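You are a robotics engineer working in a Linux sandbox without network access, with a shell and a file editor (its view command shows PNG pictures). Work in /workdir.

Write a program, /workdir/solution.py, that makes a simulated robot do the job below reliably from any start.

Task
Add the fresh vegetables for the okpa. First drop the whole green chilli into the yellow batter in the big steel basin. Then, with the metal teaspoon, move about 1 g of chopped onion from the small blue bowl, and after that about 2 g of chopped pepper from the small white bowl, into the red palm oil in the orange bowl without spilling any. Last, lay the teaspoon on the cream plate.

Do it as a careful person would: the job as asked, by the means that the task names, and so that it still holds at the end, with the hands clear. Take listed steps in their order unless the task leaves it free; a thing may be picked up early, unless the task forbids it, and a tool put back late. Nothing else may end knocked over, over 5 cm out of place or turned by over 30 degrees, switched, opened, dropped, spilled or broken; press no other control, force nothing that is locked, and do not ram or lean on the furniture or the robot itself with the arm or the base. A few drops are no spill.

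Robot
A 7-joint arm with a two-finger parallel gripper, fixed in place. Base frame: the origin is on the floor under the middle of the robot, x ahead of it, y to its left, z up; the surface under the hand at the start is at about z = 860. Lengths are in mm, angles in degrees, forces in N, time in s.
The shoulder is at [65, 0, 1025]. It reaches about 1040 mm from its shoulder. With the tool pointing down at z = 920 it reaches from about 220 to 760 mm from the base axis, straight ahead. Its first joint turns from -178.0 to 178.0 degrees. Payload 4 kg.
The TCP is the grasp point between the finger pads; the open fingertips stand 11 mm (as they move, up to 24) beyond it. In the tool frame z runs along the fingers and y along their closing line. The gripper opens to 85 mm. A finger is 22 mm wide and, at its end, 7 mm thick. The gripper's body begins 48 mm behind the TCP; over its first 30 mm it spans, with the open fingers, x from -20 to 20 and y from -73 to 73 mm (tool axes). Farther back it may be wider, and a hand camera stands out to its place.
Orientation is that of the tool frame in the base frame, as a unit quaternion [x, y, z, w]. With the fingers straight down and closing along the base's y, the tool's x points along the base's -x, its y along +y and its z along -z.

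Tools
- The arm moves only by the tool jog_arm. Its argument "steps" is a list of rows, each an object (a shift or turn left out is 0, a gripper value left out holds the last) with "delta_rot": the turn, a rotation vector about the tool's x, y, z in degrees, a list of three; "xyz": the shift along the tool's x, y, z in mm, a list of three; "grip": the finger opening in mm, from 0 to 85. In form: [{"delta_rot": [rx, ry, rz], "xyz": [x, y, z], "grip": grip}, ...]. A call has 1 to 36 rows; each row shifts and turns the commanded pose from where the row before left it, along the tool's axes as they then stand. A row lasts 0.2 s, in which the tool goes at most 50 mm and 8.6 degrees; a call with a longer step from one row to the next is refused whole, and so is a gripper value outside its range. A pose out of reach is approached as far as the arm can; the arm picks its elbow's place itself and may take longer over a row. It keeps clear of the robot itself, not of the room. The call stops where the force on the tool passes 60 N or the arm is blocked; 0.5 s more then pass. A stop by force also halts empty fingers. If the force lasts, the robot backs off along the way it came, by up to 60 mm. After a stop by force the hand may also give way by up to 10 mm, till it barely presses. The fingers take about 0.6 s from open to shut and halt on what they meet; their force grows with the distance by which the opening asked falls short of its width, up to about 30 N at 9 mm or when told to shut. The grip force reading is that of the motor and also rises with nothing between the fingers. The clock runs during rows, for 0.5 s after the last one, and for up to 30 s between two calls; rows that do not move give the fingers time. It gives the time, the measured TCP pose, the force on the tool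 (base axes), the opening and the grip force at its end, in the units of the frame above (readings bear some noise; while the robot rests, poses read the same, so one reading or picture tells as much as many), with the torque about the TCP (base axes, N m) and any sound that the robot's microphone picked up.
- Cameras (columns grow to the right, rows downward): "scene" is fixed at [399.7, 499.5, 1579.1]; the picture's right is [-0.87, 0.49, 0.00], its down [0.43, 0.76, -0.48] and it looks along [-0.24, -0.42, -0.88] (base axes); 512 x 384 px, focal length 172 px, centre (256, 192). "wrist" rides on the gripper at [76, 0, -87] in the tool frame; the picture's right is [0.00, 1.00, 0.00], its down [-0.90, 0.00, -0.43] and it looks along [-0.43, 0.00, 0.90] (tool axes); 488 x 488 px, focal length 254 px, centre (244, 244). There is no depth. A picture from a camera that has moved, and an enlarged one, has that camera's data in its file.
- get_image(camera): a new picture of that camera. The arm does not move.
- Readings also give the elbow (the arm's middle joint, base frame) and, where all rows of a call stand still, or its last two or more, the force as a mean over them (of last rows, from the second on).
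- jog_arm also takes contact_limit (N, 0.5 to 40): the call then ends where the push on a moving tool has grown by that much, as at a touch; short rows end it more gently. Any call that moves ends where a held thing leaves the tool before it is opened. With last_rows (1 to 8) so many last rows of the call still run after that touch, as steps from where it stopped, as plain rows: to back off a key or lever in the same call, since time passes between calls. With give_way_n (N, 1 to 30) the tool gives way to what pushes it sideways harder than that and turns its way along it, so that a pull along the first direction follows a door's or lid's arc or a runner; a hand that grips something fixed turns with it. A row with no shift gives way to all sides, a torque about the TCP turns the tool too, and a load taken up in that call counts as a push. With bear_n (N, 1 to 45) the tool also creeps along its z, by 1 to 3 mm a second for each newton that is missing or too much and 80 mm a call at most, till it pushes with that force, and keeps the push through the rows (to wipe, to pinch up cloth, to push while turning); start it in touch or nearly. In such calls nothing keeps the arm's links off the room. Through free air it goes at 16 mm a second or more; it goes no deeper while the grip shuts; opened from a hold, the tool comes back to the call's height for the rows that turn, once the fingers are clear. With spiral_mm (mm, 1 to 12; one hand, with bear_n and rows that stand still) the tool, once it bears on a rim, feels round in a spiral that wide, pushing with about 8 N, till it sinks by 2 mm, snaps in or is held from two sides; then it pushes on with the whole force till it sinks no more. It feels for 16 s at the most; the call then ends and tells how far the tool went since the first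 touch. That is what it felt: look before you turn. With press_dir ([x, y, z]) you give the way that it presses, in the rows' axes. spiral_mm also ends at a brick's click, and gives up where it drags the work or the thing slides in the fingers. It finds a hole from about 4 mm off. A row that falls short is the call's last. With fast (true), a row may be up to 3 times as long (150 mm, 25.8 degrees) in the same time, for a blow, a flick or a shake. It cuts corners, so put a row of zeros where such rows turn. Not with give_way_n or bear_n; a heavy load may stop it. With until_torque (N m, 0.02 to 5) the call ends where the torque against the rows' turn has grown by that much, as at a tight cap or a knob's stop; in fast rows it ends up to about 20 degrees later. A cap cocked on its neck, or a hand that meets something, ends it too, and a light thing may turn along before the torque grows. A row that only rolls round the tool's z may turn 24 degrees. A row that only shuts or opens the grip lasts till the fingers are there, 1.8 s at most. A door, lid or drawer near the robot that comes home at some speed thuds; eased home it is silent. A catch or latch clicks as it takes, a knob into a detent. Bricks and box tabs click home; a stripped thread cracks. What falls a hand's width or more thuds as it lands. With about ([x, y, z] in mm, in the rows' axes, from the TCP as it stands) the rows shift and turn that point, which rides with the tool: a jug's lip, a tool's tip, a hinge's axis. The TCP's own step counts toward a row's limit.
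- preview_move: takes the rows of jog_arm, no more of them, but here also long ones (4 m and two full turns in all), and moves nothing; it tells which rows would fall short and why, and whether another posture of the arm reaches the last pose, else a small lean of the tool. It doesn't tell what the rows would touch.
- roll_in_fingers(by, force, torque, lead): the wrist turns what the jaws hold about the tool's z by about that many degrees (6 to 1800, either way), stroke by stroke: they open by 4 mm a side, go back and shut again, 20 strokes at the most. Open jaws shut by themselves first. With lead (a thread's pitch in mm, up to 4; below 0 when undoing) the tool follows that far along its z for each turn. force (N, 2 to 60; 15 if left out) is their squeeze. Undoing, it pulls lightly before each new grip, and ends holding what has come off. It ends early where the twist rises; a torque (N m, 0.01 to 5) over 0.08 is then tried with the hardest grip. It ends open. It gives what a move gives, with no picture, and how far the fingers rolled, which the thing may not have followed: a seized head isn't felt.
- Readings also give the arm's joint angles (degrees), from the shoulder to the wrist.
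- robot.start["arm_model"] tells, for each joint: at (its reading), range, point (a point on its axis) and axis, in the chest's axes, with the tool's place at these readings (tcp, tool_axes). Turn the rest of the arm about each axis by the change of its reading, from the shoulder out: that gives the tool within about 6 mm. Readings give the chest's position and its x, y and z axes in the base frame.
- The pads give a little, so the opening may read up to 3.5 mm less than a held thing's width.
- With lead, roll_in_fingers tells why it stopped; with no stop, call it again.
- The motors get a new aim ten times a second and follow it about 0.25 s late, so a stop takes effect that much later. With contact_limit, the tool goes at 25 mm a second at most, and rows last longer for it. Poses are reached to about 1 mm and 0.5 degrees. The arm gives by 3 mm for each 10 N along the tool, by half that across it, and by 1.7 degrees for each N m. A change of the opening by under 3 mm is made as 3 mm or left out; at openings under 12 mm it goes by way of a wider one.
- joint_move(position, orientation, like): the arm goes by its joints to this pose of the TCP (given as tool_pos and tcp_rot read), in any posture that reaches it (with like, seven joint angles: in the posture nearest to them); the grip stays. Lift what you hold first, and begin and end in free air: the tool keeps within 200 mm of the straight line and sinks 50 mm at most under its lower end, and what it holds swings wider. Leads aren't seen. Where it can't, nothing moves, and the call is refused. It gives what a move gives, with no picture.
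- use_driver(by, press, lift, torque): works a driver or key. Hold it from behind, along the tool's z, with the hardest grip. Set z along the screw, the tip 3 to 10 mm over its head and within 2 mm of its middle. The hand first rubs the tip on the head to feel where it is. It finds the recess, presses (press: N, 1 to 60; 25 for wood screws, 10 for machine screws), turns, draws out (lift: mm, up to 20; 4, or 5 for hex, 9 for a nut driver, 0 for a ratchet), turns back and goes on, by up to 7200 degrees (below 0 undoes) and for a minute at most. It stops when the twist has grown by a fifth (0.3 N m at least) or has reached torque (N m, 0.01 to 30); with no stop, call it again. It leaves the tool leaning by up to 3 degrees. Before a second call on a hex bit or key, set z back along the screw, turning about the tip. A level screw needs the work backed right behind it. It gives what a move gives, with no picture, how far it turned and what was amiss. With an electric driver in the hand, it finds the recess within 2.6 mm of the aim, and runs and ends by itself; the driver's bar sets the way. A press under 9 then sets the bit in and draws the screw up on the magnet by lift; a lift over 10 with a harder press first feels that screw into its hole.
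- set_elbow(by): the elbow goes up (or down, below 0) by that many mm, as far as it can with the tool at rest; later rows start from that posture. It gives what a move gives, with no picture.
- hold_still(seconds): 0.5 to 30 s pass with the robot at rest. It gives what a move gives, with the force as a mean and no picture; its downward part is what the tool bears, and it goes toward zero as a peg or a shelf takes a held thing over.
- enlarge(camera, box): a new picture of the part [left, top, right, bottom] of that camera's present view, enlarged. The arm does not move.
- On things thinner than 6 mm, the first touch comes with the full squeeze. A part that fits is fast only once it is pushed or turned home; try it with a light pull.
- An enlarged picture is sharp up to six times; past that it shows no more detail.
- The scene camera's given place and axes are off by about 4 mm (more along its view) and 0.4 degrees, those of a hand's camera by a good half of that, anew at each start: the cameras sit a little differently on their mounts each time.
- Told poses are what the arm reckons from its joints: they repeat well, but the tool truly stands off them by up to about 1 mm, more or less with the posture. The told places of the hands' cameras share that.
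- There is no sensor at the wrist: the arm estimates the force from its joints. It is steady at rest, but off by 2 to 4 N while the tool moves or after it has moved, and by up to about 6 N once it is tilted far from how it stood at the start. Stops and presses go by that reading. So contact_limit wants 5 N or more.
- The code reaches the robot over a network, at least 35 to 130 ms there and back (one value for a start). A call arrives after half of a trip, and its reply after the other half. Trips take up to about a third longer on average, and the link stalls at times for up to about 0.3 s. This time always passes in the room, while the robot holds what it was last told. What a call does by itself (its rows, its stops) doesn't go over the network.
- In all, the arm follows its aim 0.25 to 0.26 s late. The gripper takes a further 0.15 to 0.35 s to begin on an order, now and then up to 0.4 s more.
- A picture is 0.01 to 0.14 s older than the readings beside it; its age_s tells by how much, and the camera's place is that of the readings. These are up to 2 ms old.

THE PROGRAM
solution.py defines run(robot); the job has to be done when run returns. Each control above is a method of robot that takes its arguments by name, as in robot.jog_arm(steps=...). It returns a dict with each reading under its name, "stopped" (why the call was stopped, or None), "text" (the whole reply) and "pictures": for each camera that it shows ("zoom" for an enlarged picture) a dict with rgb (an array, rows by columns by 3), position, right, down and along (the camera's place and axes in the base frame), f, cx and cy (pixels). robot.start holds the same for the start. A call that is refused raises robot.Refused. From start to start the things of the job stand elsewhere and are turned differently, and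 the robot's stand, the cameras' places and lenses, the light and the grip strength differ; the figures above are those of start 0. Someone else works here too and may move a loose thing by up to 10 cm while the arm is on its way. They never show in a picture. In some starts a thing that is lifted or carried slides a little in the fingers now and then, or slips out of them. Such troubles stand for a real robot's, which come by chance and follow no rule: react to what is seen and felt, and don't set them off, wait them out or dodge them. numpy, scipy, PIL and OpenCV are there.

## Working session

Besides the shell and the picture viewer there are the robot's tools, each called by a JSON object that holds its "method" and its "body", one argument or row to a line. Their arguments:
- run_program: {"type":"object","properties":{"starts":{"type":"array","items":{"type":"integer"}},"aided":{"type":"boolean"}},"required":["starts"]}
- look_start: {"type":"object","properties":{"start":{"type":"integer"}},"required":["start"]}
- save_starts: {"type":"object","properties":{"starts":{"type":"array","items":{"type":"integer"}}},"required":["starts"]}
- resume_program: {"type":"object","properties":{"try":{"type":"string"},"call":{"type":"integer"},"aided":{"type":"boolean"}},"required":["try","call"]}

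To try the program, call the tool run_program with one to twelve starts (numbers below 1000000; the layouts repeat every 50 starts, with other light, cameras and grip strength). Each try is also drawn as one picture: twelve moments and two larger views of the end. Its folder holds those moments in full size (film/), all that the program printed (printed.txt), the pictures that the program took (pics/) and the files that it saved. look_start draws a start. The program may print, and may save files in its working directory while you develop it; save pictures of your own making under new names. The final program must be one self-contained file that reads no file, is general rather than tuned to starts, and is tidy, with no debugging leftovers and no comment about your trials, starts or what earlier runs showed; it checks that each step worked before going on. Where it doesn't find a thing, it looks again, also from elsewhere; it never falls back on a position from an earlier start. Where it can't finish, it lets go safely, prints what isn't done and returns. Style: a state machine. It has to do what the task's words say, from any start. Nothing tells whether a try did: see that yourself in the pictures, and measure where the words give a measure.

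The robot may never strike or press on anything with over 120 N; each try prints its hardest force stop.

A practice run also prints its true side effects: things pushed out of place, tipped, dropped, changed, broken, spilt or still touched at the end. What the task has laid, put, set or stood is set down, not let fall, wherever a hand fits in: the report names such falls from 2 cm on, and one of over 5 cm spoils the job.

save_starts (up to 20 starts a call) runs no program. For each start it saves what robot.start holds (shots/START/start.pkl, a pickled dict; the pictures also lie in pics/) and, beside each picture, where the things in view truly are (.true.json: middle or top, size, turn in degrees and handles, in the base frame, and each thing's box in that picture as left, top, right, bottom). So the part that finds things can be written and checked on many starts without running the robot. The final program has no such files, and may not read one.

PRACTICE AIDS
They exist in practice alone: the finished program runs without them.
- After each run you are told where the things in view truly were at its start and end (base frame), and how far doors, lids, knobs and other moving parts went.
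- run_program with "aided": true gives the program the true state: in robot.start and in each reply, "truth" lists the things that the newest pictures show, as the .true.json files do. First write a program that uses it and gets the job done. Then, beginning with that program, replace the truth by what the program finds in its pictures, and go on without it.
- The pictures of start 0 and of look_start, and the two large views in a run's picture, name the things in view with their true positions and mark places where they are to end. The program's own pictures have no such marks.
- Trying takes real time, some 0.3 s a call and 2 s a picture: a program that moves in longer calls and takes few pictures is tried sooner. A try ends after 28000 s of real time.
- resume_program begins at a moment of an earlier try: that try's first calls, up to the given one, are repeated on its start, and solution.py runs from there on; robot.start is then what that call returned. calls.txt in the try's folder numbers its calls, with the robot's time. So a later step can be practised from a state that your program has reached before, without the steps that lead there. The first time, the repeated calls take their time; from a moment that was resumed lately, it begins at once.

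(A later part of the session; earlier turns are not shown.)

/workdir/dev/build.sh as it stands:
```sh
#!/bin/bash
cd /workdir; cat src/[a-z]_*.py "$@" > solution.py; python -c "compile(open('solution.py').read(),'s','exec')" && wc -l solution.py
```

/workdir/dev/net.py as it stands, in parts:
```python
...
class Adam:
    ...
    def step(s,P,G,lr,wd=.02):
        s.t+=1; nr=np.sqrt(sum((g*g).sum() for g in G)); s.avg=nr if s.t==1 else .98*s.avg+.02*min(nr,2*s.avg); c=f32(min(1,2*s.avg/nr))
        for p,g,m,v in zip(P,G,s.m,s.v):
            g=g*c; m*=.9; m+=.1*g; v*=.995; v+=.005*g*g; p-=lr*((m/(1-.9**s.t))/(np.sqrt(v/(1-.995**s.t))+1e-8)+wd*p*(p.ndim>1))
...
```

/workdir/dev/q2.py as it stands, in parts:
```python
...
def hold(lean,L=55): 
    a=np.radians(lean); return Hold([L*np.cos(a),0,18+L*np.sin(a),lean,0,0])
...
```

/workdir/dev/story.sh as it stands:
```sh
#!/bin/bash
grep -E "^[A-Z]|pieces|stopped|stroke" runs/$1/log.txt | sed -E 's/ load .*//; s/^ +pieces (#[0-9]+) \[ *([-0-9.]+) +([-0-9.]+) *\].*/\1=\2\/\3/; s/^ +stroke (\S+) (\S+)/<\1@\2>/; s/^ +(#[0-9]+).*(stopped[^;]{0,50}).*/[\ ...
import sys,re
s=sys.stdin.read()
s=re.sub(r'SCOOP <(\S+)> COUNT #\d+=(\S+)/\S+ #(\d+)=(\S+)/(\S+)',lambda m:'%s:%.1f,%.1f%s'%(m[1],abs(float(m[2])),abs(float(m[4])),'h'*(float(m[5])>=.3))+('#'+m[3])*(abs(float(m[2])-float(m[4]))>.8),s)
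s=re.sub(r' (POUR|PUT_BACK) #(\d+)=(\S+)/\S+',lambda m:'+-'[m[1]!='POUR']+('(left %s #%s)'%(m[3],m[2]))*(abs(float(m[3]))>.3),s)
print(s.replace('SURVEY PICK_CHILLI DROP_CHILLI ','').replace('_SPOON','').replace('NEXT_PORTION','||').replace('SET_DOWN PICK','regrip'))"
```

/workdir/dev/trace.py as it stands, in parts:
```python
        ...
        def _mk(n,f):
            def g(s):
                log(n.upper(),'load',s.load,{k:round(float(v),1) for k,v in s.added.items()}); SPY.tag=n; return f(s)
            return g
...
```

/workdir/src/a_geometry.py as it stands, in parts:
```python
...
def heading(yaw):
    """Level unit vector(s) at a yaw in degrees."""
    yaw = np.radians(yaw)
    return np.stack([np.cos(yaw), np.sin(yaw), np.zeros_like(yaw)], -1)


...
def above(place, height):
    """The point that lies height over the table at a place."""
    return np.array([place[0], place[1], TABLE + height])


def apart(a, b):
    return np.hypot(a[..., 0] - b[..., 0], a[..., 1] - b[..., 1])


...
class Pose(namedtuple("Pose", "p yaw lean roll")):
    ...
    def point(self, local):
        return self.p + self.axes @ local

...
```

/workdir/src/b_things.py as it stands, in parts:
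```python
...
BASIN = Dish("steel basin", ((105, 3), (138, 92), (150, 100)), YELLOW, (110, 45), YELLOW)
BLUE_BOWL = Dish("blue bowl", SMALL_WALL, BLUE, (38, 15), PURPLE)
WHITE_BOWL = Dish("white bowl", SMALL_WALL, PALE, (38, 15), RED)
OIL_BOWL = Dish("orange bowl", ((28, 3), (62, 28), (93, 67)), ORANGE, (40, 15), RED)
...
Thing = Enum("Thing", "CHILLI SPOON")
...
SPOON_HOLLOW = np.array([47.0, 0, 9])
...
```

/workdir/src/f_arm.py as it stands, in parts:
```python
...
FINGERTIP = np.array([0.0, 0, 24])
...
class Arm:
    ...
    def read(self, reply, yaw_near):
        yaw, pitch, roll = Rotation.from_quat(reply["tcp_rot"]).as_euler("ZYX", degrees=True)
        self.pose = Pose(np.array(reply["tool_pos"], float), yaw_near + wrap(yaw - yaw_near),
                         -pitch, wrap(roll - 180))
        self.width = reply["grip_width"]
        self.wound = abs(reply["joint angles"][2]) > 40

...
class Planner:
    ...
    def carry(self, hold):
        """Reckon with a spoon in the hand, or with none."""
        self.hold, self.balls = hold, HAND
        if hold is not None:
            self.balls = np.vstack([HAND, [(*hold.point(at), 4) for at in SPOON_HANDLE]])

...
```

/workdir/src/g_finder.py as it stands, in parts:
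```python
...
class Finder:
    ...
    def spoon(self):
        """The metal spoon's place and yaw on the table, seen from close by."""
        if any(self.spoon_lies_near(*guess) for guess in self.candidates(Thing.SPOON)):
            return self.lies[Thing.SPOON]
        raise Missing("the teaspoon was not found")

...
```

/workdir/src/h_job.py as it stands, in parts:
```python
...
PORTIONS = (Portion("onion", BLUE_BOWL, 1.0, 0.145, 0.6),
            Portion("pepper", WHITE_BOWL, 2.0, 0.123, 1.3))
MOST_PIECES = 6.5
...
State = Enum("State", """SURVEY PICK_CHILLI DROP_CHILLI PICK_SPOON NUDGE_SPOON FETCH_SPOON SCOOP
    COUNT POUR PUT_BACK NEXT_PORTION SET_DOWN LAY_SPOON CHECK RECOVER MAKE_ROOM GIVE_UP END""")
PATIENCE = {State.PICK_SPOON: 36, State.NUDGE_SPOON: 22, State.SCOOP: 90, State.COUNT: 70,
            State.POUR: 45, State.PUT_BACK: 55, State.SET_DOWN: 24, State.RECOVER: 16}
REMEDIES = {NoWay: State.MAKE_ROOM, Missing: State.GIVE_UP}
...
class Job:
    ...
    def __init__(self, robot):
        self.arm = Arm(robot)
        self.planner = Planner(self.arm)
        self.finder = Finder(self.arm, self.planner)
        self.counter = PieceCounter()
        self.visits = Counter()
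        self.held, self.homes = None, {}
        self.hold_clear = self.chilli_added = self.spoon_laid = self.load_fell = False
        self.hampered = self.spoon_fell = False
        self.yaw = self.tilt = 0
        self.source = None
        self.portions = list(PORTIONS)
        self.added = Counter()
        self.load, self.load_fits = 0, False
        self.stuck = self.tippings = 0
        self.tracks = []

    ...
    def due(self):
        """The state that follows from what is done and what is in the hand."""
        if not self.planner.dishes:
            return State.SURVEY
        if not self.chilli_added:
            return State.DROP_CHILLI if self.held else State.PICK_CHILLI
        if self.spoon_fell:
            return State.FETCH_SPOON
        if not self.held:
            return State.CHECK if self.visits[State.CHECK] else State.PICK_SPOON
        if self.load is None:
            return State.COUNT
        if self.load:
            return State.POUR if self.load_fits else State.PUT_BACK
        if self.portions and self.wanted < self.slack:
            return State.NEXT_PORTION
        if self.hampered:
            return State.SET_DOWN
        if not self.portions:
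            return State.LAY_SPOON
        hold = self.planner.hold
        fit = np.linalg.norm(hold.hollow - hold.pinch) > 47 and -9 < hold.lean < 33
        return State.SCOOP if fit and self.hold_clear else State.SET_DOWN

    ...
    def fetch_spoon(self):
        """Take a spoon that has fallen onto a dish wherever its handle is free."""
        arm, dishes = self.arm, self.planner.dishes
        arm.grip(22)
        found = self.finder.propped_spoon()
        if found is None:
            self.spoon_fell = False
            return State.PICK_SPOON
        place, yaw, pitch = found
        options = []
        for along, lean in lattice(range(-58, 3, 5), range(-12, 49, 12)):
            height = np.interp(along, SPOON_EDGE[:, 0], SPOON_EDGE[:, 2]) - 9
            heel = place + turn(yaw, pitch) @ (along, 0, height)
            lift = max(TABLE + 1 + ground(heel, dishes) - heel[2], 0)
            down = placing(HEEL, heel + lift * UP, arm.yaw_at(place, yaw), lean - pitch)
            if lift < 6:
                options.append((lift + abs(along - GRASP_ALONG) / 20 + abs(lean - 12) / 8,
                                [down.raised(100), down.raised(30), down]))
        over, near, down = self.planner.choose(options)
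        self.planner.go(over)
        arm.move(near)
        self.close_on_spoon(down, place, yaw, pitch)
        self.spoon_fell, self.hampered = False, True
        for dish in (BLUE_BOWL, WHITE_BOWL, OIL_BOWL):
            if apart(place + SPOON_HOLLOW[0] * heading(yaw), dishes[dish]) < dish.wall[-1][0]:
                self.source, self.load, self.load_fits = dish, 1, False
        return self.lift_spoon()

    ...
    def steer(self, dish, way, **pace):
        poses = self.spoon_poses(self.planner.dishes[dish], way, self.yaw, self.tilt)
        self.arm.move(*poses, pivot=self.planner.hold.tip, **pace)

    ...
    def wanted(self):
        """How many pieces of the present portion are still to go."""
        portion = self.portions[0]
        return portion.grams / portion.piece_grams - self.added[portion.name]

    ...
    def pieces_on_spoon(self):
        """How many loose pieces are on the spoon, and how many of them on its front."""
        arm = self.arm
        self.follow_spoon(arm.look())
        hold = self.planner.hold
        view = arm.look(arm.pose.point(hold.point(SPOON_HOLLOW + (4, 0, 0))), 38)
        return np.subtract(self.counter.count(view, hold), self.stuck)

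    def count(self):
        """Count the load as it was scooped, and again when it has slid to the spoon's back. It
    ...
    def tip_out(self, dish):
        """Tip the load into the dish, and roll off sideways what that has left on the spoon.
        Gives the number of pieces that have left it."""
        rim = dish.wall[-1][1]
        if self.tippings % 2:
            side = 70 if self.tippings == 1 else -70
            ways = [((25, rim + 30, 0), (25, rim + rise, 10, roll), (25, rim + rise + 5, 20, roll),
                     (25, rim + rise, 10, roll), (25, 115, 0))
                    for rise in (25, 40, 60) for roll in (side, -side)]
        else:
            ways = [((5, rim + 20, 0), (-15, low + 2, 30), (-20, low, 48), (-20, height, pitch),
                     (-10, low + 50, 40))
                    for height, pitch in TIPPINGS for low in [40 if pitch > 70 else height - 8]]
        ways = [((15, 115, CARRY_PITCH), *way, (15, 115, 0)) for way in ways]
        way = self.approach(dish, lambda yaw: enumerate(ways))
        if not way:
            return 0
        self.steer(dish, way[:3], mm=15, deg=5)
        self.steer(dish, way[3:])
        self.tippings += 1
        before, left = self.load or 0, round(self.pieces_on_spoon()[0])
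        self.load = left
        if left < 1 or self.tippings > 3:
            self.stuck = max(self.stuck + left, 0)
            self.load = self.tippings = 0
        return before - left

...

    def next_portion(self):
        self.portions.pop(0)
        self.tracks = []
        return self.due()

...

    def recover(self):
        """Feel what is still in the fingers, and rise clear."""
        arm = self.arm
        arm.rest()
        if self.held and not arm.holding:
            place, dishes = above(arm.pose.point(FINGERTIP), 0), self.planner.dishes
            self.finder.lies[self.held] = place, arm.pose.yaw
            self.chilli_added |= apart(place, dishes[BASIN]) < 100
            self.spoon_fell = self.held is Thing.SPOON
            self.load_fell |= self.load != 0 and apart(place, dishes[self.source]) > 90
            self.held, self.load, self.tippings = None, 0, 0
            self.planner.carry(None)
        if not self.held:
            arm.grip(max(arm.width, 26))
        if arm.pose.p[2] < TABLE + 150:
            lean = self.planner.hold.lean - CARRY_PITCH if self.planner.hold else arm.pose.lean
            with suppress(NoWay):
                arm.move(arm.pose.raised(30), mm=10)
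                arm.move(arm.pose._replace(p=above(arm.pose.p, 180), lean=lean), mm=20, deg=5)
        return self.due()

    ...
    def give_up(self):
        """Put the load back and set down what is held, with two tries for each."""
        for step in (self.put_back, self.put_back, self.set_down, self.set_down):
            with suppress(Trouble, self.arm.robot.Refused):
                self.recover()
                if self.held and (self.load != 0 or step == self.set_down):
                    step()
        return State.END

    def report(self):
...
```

```bash
cd /workdir; for s in 2 57 61 63; do echo == $s; dev/story.sh 099_start$s; done; grep -n -B12 -A12 "^MAKE_ROOM" runs/099_start63/log.txt | grep -v picture | cut -c1-170
```

```text
== 2
PICK 24@169:1.0,1.0+ 24@-11:2.0,2.0+ 14@-11:0.0,0.0 14@169:0.0,0.0 18@149:1.0,1.0+ 18@9:1.9,1.9+ 20@-11:2.0,1.9- 26@29:1.3,1.1+ || 24@-56:2.0,2.0+ 23@-16:2.0,1.9+ 23@84:3.2,3.2+ 21@4:4.0,3.0#257+ 18@-36:0.0,0.0 16@-66:2.0,2.0+ 16@94:1.0,1.0+ 9@-6:2.1,1.9+ || LAY CHECK 
== 57
PICK 24@139:1.0,1.0+ 24@-61:2.0,2.0+ 23@-21:1.7,2.0+ 25@19:1.6,2.2+ || 24@-62:1.0,1.1+ 23@-22:1.7,2.9#159+ 24@88:0.0,0.0 23@128:2.3,1.9+ 18@-42:0.0,0.0 21@148:3.1,3.0+ 16@-72:5.1,5.2+ 19@98:1.0,1.1+ || LAY CHECK 
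== 61
PICK 24@-30:0.0,0.0 23@10:1.0,1.0+ 23@-60:2.7,3.0+ 24@100:1.0,1.0+ 25@140:1.0,1.1+ 27@180:0.0,0.0 25@160:0.9,1.0+ || 24@-58:1.0,1.0+ 23@-18:2.0,2.1+ 24@102:2.0,2.0+ 23@142:2.8,3.3+ 21@2:2.0,2.1+ 18@-38:1.1,1.1+ 21@162:1.9,2.0+ 18@122:2.0,1.9+ || LAY CHECK 
== 63
PICK RECOVER PICK NUDGE PICK 24@49:0.9,0.9 POUR MAKE_ROOM RECOVER- 23@89:1.9,2.0+ 24@-111:0.9,1.0+ 23@-71:2.0,2.0+ 23@-51:1.9,2.0+ || 24@-114:2.1,2.1+ 23@-74:1.9,2.0+ 23@-44:4.5,4.3+ 23@16:1.8,2.0+ 21@-134:4.1,4.1+ 24@46:1.0,1.0+ || LAY CHECK 
158-  #102 t138.1 rows 11 [294 -53 984] 48 26 0 F [-1  0 -1] w 6.8 j [-65  -6 -15 116]  
160-    fit_hold #103 [55  0 30 13  0 -3] q0.67 depth 18 | err [1 0 0] pitch -14/15
162-    pieces #104 [0.95 0.  ] [54.57, 0.28, 29.88, 12.74, -0.26, -3.27]
163-POUR load 1 {}
164-  #106 t144.0 rows 24 [ 527 -229  972] -113 26 0 F [-2 -2 -1] w 6.8 j [-158  -61  -92  -60]  
165-  #107 t145.2 rows 3 [ 529 -223  967] -113 12 0 F [-1 -2  0] w 6.8 j [-164  -55  -96  -55]  
167-    fit_hold #108 [54  0 28 12 -1  0] q0.78 depth 18 | err [ 0  0 -1] pitch -1/1
168-    rim orange bowl 0.93 [ 0.3 -0.2]
169-  #109 t147.4 rows 17 [ 533 -218  963] -113 -8 0 F [-1 -1  0] w 6.8 j [-175  -62  -86  -40]  ['out of reach, approached as far as the arm can']
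170:MAKE_ROOM load 1 {}
171-RECOVER load 1 {}
172-  #111 t150.8 rows 4 [ 532 -217  993] -113 -7 0 F [-1 -1 -2] w 6.8 j [-175  -59  -85  -42]  
173-  #112 t152.8 rows 7 [ 533 -219 1041] -113 25 0 F [-2 -3 -2] w 6.8 j [-160  -63  -77  -54]  
174-PUT_BACK load 1 {}
175-  #113 preview short
176-  #114 preview short
177-  #115 preview short
178-  #116 preview short
179-  #117 preview short
180-  #118 preview short
181-  #120 t158.7 rows 25 [311 -69 973] 68 26 0 F [1 0 1] w 6.8 j [-101   13  -65  114]  
182-  #121 t160.0 rows 4 [307 -78 948] 68 11 0 F [ 0 -1  0] w 6.8 j [-90   8 -63 100]  
```

```bash
cd /workdir && python - <<'EOF'
s=open('src/h_job.py').read()
def rep(a,b):
    global s
    assert s.count(a)==1,a
    s=s.replace(a,b)
rep('0.123, 1.3))','0.123, 0.8))')
rep("""    COUNT POUR PUT_BACK NEXT_PORTION SET_DOWN LAY_SPOON CHECK RECOVER MAKE_ROOM GIVE_UP END\"\"\")""",
"""    COUNT POUR PUT_BACK RECOUNT NEXT_PORTION SET_DOWN LAY_SPOON CHECK RECOVER MAKE_ROOM GIVE_UP
    END\"\"\")""")
rep("""            State.POUR: 45, State.PUT_BACK: 55, State.SET_DOWN: 24, State.RECOVER: 16}""",
"""            State.POUR: 45, State.PUT_BACK: 55, State.RECOUNT: 100, State.SET_DOWN: 24,
            State.RECOVER: 16}""")
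rep("        self.source = None\n","        self.source = self.tipped_into = None\n")
rep("""        if self.load is None:
            return State.COUNT
""","""        if self.tipped_into:
            return State.RECOUNT
        if self.load is None:
            return State.COUNT
""")
rep('''        """Tip the load into the dish, and roll off sideways what that has left on the spoon.
        Gives the number of pieces that have left it."""''','''        """Tip the load into the dish, or roll off sideways what that has left on the spoon."""''')
a=s.index("        if not way:\n            return 0"); b=s.index("    def next_portion")
s=s[:a]+'''        if way:
            self.tipped_into = dish
            self.steer(dish, way[:3], mm=15, deg=5)
            self.steer(dish, way[3:])
            self.tippings += 1
        return self.due()

    def pour(self):
        return self.tip_out(OIL_BOWL)

    def put_back(self):
        return self.tip_out(self.source)

    def recount(self):
        """See what is still on the spoon after a tipping."""
        left = round(self.pieces_on_spoon()[0])
        self.unload(self.tipped_into, left)
        if left < 1 or self.tippings > 3:
            self.stuck = max(self.stuck + left, 0)
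            self.load = self.tippings = 0
        return self.due()

    def unload(self, dish, left):
        """Note that the load has gone into a dish, but for so many pieces."""
        if dish is OIL_BOWL and self.source is not OIL_BOWL:
            self.added[self.portions[0].name] += (self.load or 0) - left
        self.load, self.tipped_into = left, None

'''+s[b:]
rep("""            place, dishes = above(arm.pose.point(FINGERTIP), 0), self.planner.dishes
            self.finder.lies[self.held] = place, arm.pose.yaw
            self.chilli_added |= apart(place, dishes[BASIN]) < 100
            self.spoon_fell = self.held is Thing.SPOON
            self.load_fell |= self.load != 0 and apart(place, dishes[self.source]) > 90
            self.held, self.load, self.tippings = None, 0, 0
            self.planner.carry(None)
""","""            self.note_fall()
""")
rep('''    def recover(self):
''','''    def dish_under(self, point):
        return next((dish for dish, place in self.planner.dishes.items()
                     if apart(point, place) < dish.wall[-1][0]), None)

    def note_fall(self):
        """What was held has slipped out of the fingers: note where it and its load have gone."""
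        pose = self.arm.pose
        self.finder.lies[self.held] = above(pose.point(FINGERTIP), 0), pose.yaw
        if self.held is Thing.CHILLI:
            self.chilli_added = apart(pose.point(FINGERTIP), self.planner.dishes[BASIN]) < 100
        else:
            dish = self.dish_under(pose.point(self.planner.hold.hollow))
            self.load_fell |= self.load != 0 and dish not in (self.source, OIL_BOWL)
            self.unload(dish, 0)
            self.spoon_fell, self.tippings = True, 0
        self.held = None
        self.planner.carry(None)

    def recover(self):
''')
rep("""        for dish in (BLUE_BOWL, WHITE_BOWL, OIL_BOWL):
            if apart(place + SPOON_HOLLOW[0] * heading(yaw), dishes[dish]) < dish.wall[-1][0]:
                self.source, self.load, self.load_fits = dish, 1, False
""","""        dish = self.dish_under(place + SPOON_HOLLOW[0] * heading(yaw))
        if dish in (BLUE_BOWL, WHITE_BOWL, OIL_BOWL):
            self.source, self.load, self.load_fits = dish, 1, False
""")
rep('''        for step in (self.put_back, self.put_back, self.set_down, self.set_down):
            with suppress(Trouble, self.arm.robot.Refused):
                self.recover()
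                if self.held and (self.load != 0 or step == self.set_down):
                    step()
''','''        for step in (self.put_back, self.put_back, self.set_down, self.set_down):
            with suppress(Trouble, self.arm.robot.Refused):
                if self.recover() is State.RECOUNT:
                    self.recount()
                if self.held and (self.load != 0 or step == self.set_down):
                    step()
''')
open('src/h_job.py','w').write(s)
EOF
grep -n "portions\[0\]" src/h_job.py; sed -i "s/(POUR|PUT_BACK) #/(POUR|PUT_BACK) RECOUNT #/" dev/story.sh
```

```text
323:        portion = self.portions[0]
328:        return self.portions[0].slack + 0.1 * max(len(self.tracks) - 14, 0)
341:        self.source = self.portions[0].source
408:            self.added[self.portions[0].name] += (self.load or 0) - left
```

```bash
cd /workdir && python - <<'EOF'
s=open('src/h_job.py').read()
def rep(a,b):
    global s
    assert s.count(a)==1,a
    s=s.replace(a,b)
rep("""        if dish is OIL_BOWL and self.source is not OIL_BOWL:
            self.added[self.portions[0].name] += (self.load or 0) - left
""","""        if dish is OIL_BOWL:
            self.added[self.source] += (self.load or 0) - left
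""")
s=s.replace("self.added[portion.name]","self.added[portion.source]")
open('src/h_job.py','w').write(s)
s=open('dev/trace.py').read().replace("{k:round(float(v),1) for k,v in s.added.items()}","list(s.added.values())")
open('dev/trace.py','w').write(s)
EOF
dev/build.sh dev/hooks.py dev/trace.py
```

```text
1743 solution.py
```

{"method": "run_program", "body": {
  "starts": [51,53,54,56,58,60],
  "aided": true
}}

```text
start 51: the program ran to its end; ended at 450 s after 323 calls; force stops 0; side effects: none; picture: runs/100_start51/film.png
truly, at the start (base frame, mm): chilli pepper middle [442.0, 294.0, 866.0], turned 95.0 degrees; steel basin middle [805.0, -40.0, 910.0], turned 81.0 degrees; teaspoon middle [367.0, -66.0, 867.0], turned 118.0 degrees; blue bowl middle [544.0, 148.0, 884.0], turned -101.0 degrees; orange bowl middle [500.0, -240.0, 893.0], turned -90.0 degrees; white bowl middle [549.0, -32.0, 884.0], turned -93.0 degrees; cream plate middle [359.0, -467.0, 879.0], turned 0.0 degrees; wooden stirring stick middle [380.0, 430.0, 866.0], turned -90.0 degrees
truly, at the end (base frame, mm): steel basin middle [805.0, -40.0, 910.0], turned 81.0 degrees; teaspoon middle [359.0, -467.0, 878.0], turned -97.0 degrees; blue bowl middle [544.0, 148.0, 884.0], turned -101.0 degrees; orange bowl middle [500.0, -240.0, 893.0], turned -90.0 degrees; white bowl middle [549.0, -32.0, 884.0], turned -93.0 degrees; cream plate middle [359.0, -466.0, 879.0], turned 0.0 degrees; kettle lid middle [697.0, -461.0, 1004.0], turned 71.0 degrees; aluminium kettle middle [710.0, -422.0, 986.0], turned 71.0 degrees; pink spoon middle [370.0, -745.0, 867.0], turned -90.0 degrees
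truly, parts that move: top counter drawer slides from 0 (shut) to 475 (open) mm: 0 at the start, 0 to 0 on the way, 0 at the end; second counter drawer slides from 0 (shut) to 475 (open) mm: 0 at the start, 0 to 0 on the way, 0 at the end; left counter cupboard door turns from 0 (shut) to 108 (open) degrees: 0 at the start, 0 to 0 on the way, 0 at the end
onion: about 1.01 g of 1 g in the oil
pepper: about 2.09 g of 2 g in the oil
Done.

start 53: the program ran to its end; ended at 608 s after 419 calls; force stops 0; side effects: none; picture: runs/100_start53/film.png
truly, at the start (base frame, mm): chilli pepper middle [305.0, 367.0, 866.0], turned -62.0 degrees; steel basin middle [672.0, 491.0, 910.0], turned -45.0 degrees; teaspoon middle [515.0, 8.0, 867.0], turned -125.0 degrees; blue bowl middle [262.0, 533.0, 884.0], turned 135.0 degrees; orange bowl middle [594.0, 184.0, 893.0], turned -45.0 degrees; white bowl middle [421.0, 289.0, 884.0], turned 43.0 degrees; cream plate middle [677.0, -109.0, 879.0], turned 150.0 degrees
truly, at the end (base frame, mm): steel basin middle [672.0, 491.0, 910.0], turned -45.0 degrees; teaspoon middle [676.0, -106.0, 877.0], turned -56.0 degrees; blue bowl middle [263.0, 533.0, 884.0], turned 134.0 degrees; orange bowl middle [594.0, 184.0, 893.0], turned -45.0 degrees; white bowl middle [421.0, 289.0, 884.0], turned 43.0 degrees; cream plate middle [677.0, -109.0, 879.0], turned 150.0 degrees; kettle lid middle [890.0, 167.0, 1004.0], turned 116.0 degrees; aluminium kettle middle [872.0, 204.0, 986.0], turned 116.0 degrees; pink spoon middle [859.0, -265.0, 867.0], turned -45.0 degrees
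truly, parts that move: blender speed dial turns from 0 (shut) to 80 (open) degrees: 0 at the start, 0 to 0 on the way, 0 at the end
onion: about 1.01 g of 1 g in the oil
pepper: about 1.97 g of 2 g in the oil
Done.

start 54: the program ran to its end; ended at 571 s after 418 calls; force stops 0; side effects: none; picture: runs/100_start54/film.png
truly, at the start (base frame, mm): chilli pepper middle [449.0, 601.0, 866.0], turned -51.0 degrees; steel basin middle [672.0, 491.0, 910.0], turned -45.0 degrees; teaspoon middle [347.0, 168.0, 867.0], turned -41.0 degrees; blue bowl middle [336.0, 404.0, 884.0], turned -122.0 degrees; orange bowl middle [594.0, 184.0, 893.0], turned -45.0 degrees; white bowl middle [450.0, 304.0, 884.0], turned -143.0 degrees; cream plate middle [691.0, -111.0, 879.0], turned 97.0 degrees; wooden stirring stick middle [35.0, 573.0, 866.0], turned -45.0 degrees
truly, at the end (base frame, mm): steel basin middle [672.0, 491.0, 910.0], turned -45.0 degrees; teaspoon middle [691.0, -110.0, 878.0], turned -70.0 degrees; blue bowl middle [337.0, 403.0, 884.0], turned -122.0 degrees; orange bowl middle [594.0, 184.0, 893.0], turned -45.0 degrees; white bowl middle [451.0, 303.0, 884.0], turned -143.0 degrees; cream plate middle [691.0, -110.0, 879.0], turned 97.0 degrees; kettle lid middle [889.0, 167.0, 1004.0], turned 116.0 degrees; pink spoon middle [859.0, -265.0, 867.0], turned -45.0 degrees; aluminium kettle middle [871.0, 204.0, 986.0], turned 116.0 degrees
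onion: about 1.01 g of 1 g in the oil
pepper: about 1.97 g of 2 g in the oil
Done.

start 56: the program ran to its end; ended at 561 s after 378 calls; force stops 0; side effects: none; picture: runs/100_start56/film.png
truly, at the start (base frame, mm): chilli pepper middle [427.0, 582.0, 866.0], turned 98.0 degrees; steel basin middle [672.0, 491.0, 910.0], turned -45.0 degrees; teaspoon middle [209.0, 272.0, 867.0], turned 121.0 degrees; blue bowl middle [249.0, 546.0, 884.0], turned -128.0 degrees; orange bowl middle [594.0, 184.0, 893.0], turned -45.0 degrees; white bowl middle [438.0, 296.0, 884.0], turned 138.0 degrees; cream plate middle [698.0, -82.0, 879.0], turned 138.0 degrees
truly, at the end (base frame, mm): steel basin middle [672.0, 491.0, 910.0], turned -45.0 degrees; teaspoon middle [697.0, -81.0, 877.0], turned -59.0 degrees; blue bowl middle [252.0, 544.0, 884.0], turned -128.0 degrees; orange bowl middle [594.0, 184.0, 893.0], turned -45.0 degrees; white bowl middle [439.0, 296.0, 884.0], turned 137.0 degrees; cream plate middle [697.0, -81.0, 879.0], turned 138.0 degrees; kettle lid middle [889.0, 167.0, 1004.0], turned 116.0 degrees; aluminium kettle middle [871.0, 204.0, 986.0], turned 116.0 degrees; pink spoon middle [859.0, -265.0, 867.0], turned -45.0 degrees
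onion: about 1.01 g of 1 g in the oil
pepper: about 2.09 g of 2 g in the oil
Done.

start 58: the program ran to its end; ended at 474 s after 359 calls; force stops 0; side effects: none; picture: runs/100_start58/film.png
truly, at the start (base frame, mm): chilli pepper middle [162.0, 528.0, 866.0], turned 125.0 degrees; steel basin middle [579.0, 657.0, 910.0], turned -40.0 degrees; teaspoon middle [237.0, 288.0, 867.0], turned -43.0 degrees; blue bowl middle [283.0, 469.0, 884.0], turned -121.0 degrees; orange bowl middle [559.0, 219.0, 893.0], turned -45.0 degrees; white bowl middle [408.0, 322.0, 884.0], turned 149.0 degrees; cream plate middle [660.0, -36.0, 879.0], turned -141.0 degrees
truly, at the end (base frame, mm): steel basin middle [579.0, 657.0, 910.0], turned -40.0 degrees; teaspoon middle [657.0, -34.0, 877.0], turned -45.0 degrees; blue bowl middle [283.0, 469.0, 884.0], turned -121.0 degrees; orange bowl middle [559.0, 219.0, 893.0], turned -45.0 degrees; white bowl middle [408.0, 322.0, 884.0], turned 149.0 degrees; cream plate middle [660.0, -36.0, 879.0], turned -141.0 degrees; kettle lid middle [854.0, 203.0, 1004.0], turned 116.0 degrees; aluminium kettle middle [836.0, 239.0, 986.0], turned 116.0 degrees; pink spoon middle [824.0, -230.0, 867.0], turned -45.0 degrees
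truly, parts that move: top counter drawer slides from 0 (shut) to 475 (open) mm: 0 at the start, 0 to 0 on the way, 0 at the end; second counter drawer slides from 0 (shut) to 475 (open) mm: 0 at the start, 0 to 0 on the way, 0 at the end
PICK_SPOON: stopped in row 7: the held thing left the tool; the commanded pose is now the measured one
PICK_SPOON: the teaspoon is no longer under the fingers
onion: about 1.01 g of 1 g in the oil
pepper: about 1.97 g of 2 g in the oil
Done.

start 60: the program ran to its end; ended at 842 s after 591 calls; force stops 0; side effects: none; picture: runs/100_start60/film.png
truly, at the start (base frame, mm): chilli pepper middle [193.0, 629.0, 866.0], turned -51.0 degrees; steel basin middle [672.0, 561.0, 910.0], turned -45.0 degrees; teaspoon middle [315.0, 257.0, 867.0], turned 177.0 degrees; blue bowl middle [327.0, 516.0, 884.0], turned -57.0 degrees; orange bowl middle [594.0, 255.0, 893.0], turned -45.0 degrees; white bowl middle [468.0, 374.0, 884.0], turned 38.0 degrees; cream plate middle [655.0, -8.0, 879.0], turned 37.0 degrees
truly, at the end (base frame, mm): steel basin middle [672.0, 561.0, 910.0], turned -45.0 degrees; teaspoon middle [655.0, -8.0, 876.0], turned -52.0 degrees; blue bowl middle [329.0, 517.0, 884.0], turned -57.0 degrees; orange bowl middle [594.0, 255.0, 893.0], turned -45.0 degrees; white bowl middle [469.0, 373.0, 884.0], turned 38.0 degrees; cream plate middle [655.0, -8.0, 879.0], turned 37.0 degrees; kettle lid middle [889.0, 238.0, 1004.0], turned 116.0 degrees; aluminium kettle middle [871.0, 275.0, 986.0], turned 116.0 degrees; pink spoon middle [859.0, -194.0, 867.0], turned -45.0 degrees
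truly, parts that move: blender speed dial turns from 0 (shut) to 80 (open) degrees: 0 at the start, 0 to 0 on the way, 0 at the end
PICK_SPOON: the teaspoon is no longer under the fingers
PICK_SPOON: stopped in row 7: the held thing left the tool; the commanded pose is now the measured one
onion: about 1.01 g of 1 g in the oil
pepper: about 1.97 g of 2 g in the oil
Done.
```

```bash
cd /workdir; for s in 51 53 54 56 58 60; do echo == $s; dev/story.sh 100_start$s; done
```

```text
== 51
PICK 24@117:1.0,1.0+ 24@-93:0.0,0.0 23@-53:1.8,2.0+ 23@-23:1.9,3.2#113+ 27@47:1.0,1.1+ || 24@-94:1.0,1.0+ 23@-54:2.9,3.2+ 23@-24:2.9,3.0+ regrip 24@106:2.0,2.0+ 23@16:5.6,5.2h- 23@56:2.1,2.5+ 21@-114:2.0,2.0+ 18@-74:4.6,4.1+ || LAY CHECK 
== 53
PICK 24@-31:2.0,2.0+ 23@9:4.4,4.1+ regrip 27@129:2.4,2.1- 27@169:1.0,1.0+ || regrip 24@-82:1.0,1.0+ 23@-41:2.1,2.1+ regrip 23@-2:4.8,3.9#245+ 23@68:4.3,4.2+ regrip 23@109:1.9,2.0h- 21@19:3.8,3.0#322+ 20@-61:4.5,4.2- 20@-22:1.0,1.1+ regrip 24@88:1.0,1.0+ || LAY CHECK 
== 54
PICK NUDGE PICK NUDGE PICK 24@-44:1.0,1.0+ 23@-4:3.5,3.8+ SCOOP 25@25:4.2,4.1- 25@85:3.1,2.9- 25@115:2.8,2.9- regrip 25@165:3.7,4.0- 21@75:2.5,2.0+ || 24@-62:2.1,2.0+ 23@-12:5.6,5.7+ 23@68:4.1,4.0+ SCOOP regrip 23@98:2.0,2.0+ 24@18:4.5,3.9- 19@-22:3.7,3.7h- 19@-72:2.7,2.0+ || LAY CHECK 
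== 56
PICK 24@131:1.0,1.0+ 24@-29:2.9,3.0h- 23@11:2.8,4.2#105- 23@171:1.9,2.1+ 18@-9:3.5,3.1+ 25@151:1.0,1.0+ || 24@-62:3.5,3.0h PUT_BACK- regrip 24@108:2.1,1.9+ 23@-22:2.8,3.4+ 23@18:4.0,3.9h- 23@68:3.2,3.0+ 21@-82:4.6,5.2+ 18@-42:2.0,2.0+ 24@-2:2.2,2.8- 24@88:2.1,2.0+ || LAY CHECK 
== 58
PICK [#52 stopped in row 7: the held thing left the tool] RECOVER FETCH PICK 24@-46:2.2,3.0 POUR+ SCOOP regrip 23@-5:4.9,5.0h- 23@35:2.0,2.5+ SCOOP regrip RECOVER PICK NUDGE PICK 25@105:2.2,2.0+ || 24@-57:3.0,3.5+ regrip 23@-17:4.9,5.1+ 23@13:2.1,2.1+ 23@73:5.7,6.3+ || LAY CHECK 
== 60
PICK RECOVER PICK NUDGE PICK 24@163:1.1,1.0+ 24@-37:1.9,2.1+ 23@3:4.2,1.0#142- 23@113:2.2,2.0 POUR+ regrip 23@143:3.6,3.8- 22@-17:2.8,2.9h- 19@123:1.0,1.0 POUR+ regrip NUDGE PICK 23@163:2.3,2.0- 24@12:0.0,0.0 23@-37:0.0,0.0 21@13:0.9,1.0+ || regrip 24@93:2.8,2.1+ 24@-57:3.0,2.9+ 23@-18:2.0,2.1+ regrip NUDGE PICK [#470 stopped in row 7: the held thing left the tool] RECOVER FETCH PICK NUDGE PICK 18@-38:2.1,2.1+ 16@-8:3.0,2.8+ 14@92:4.1,3.9+ || LAY CHECK 
```

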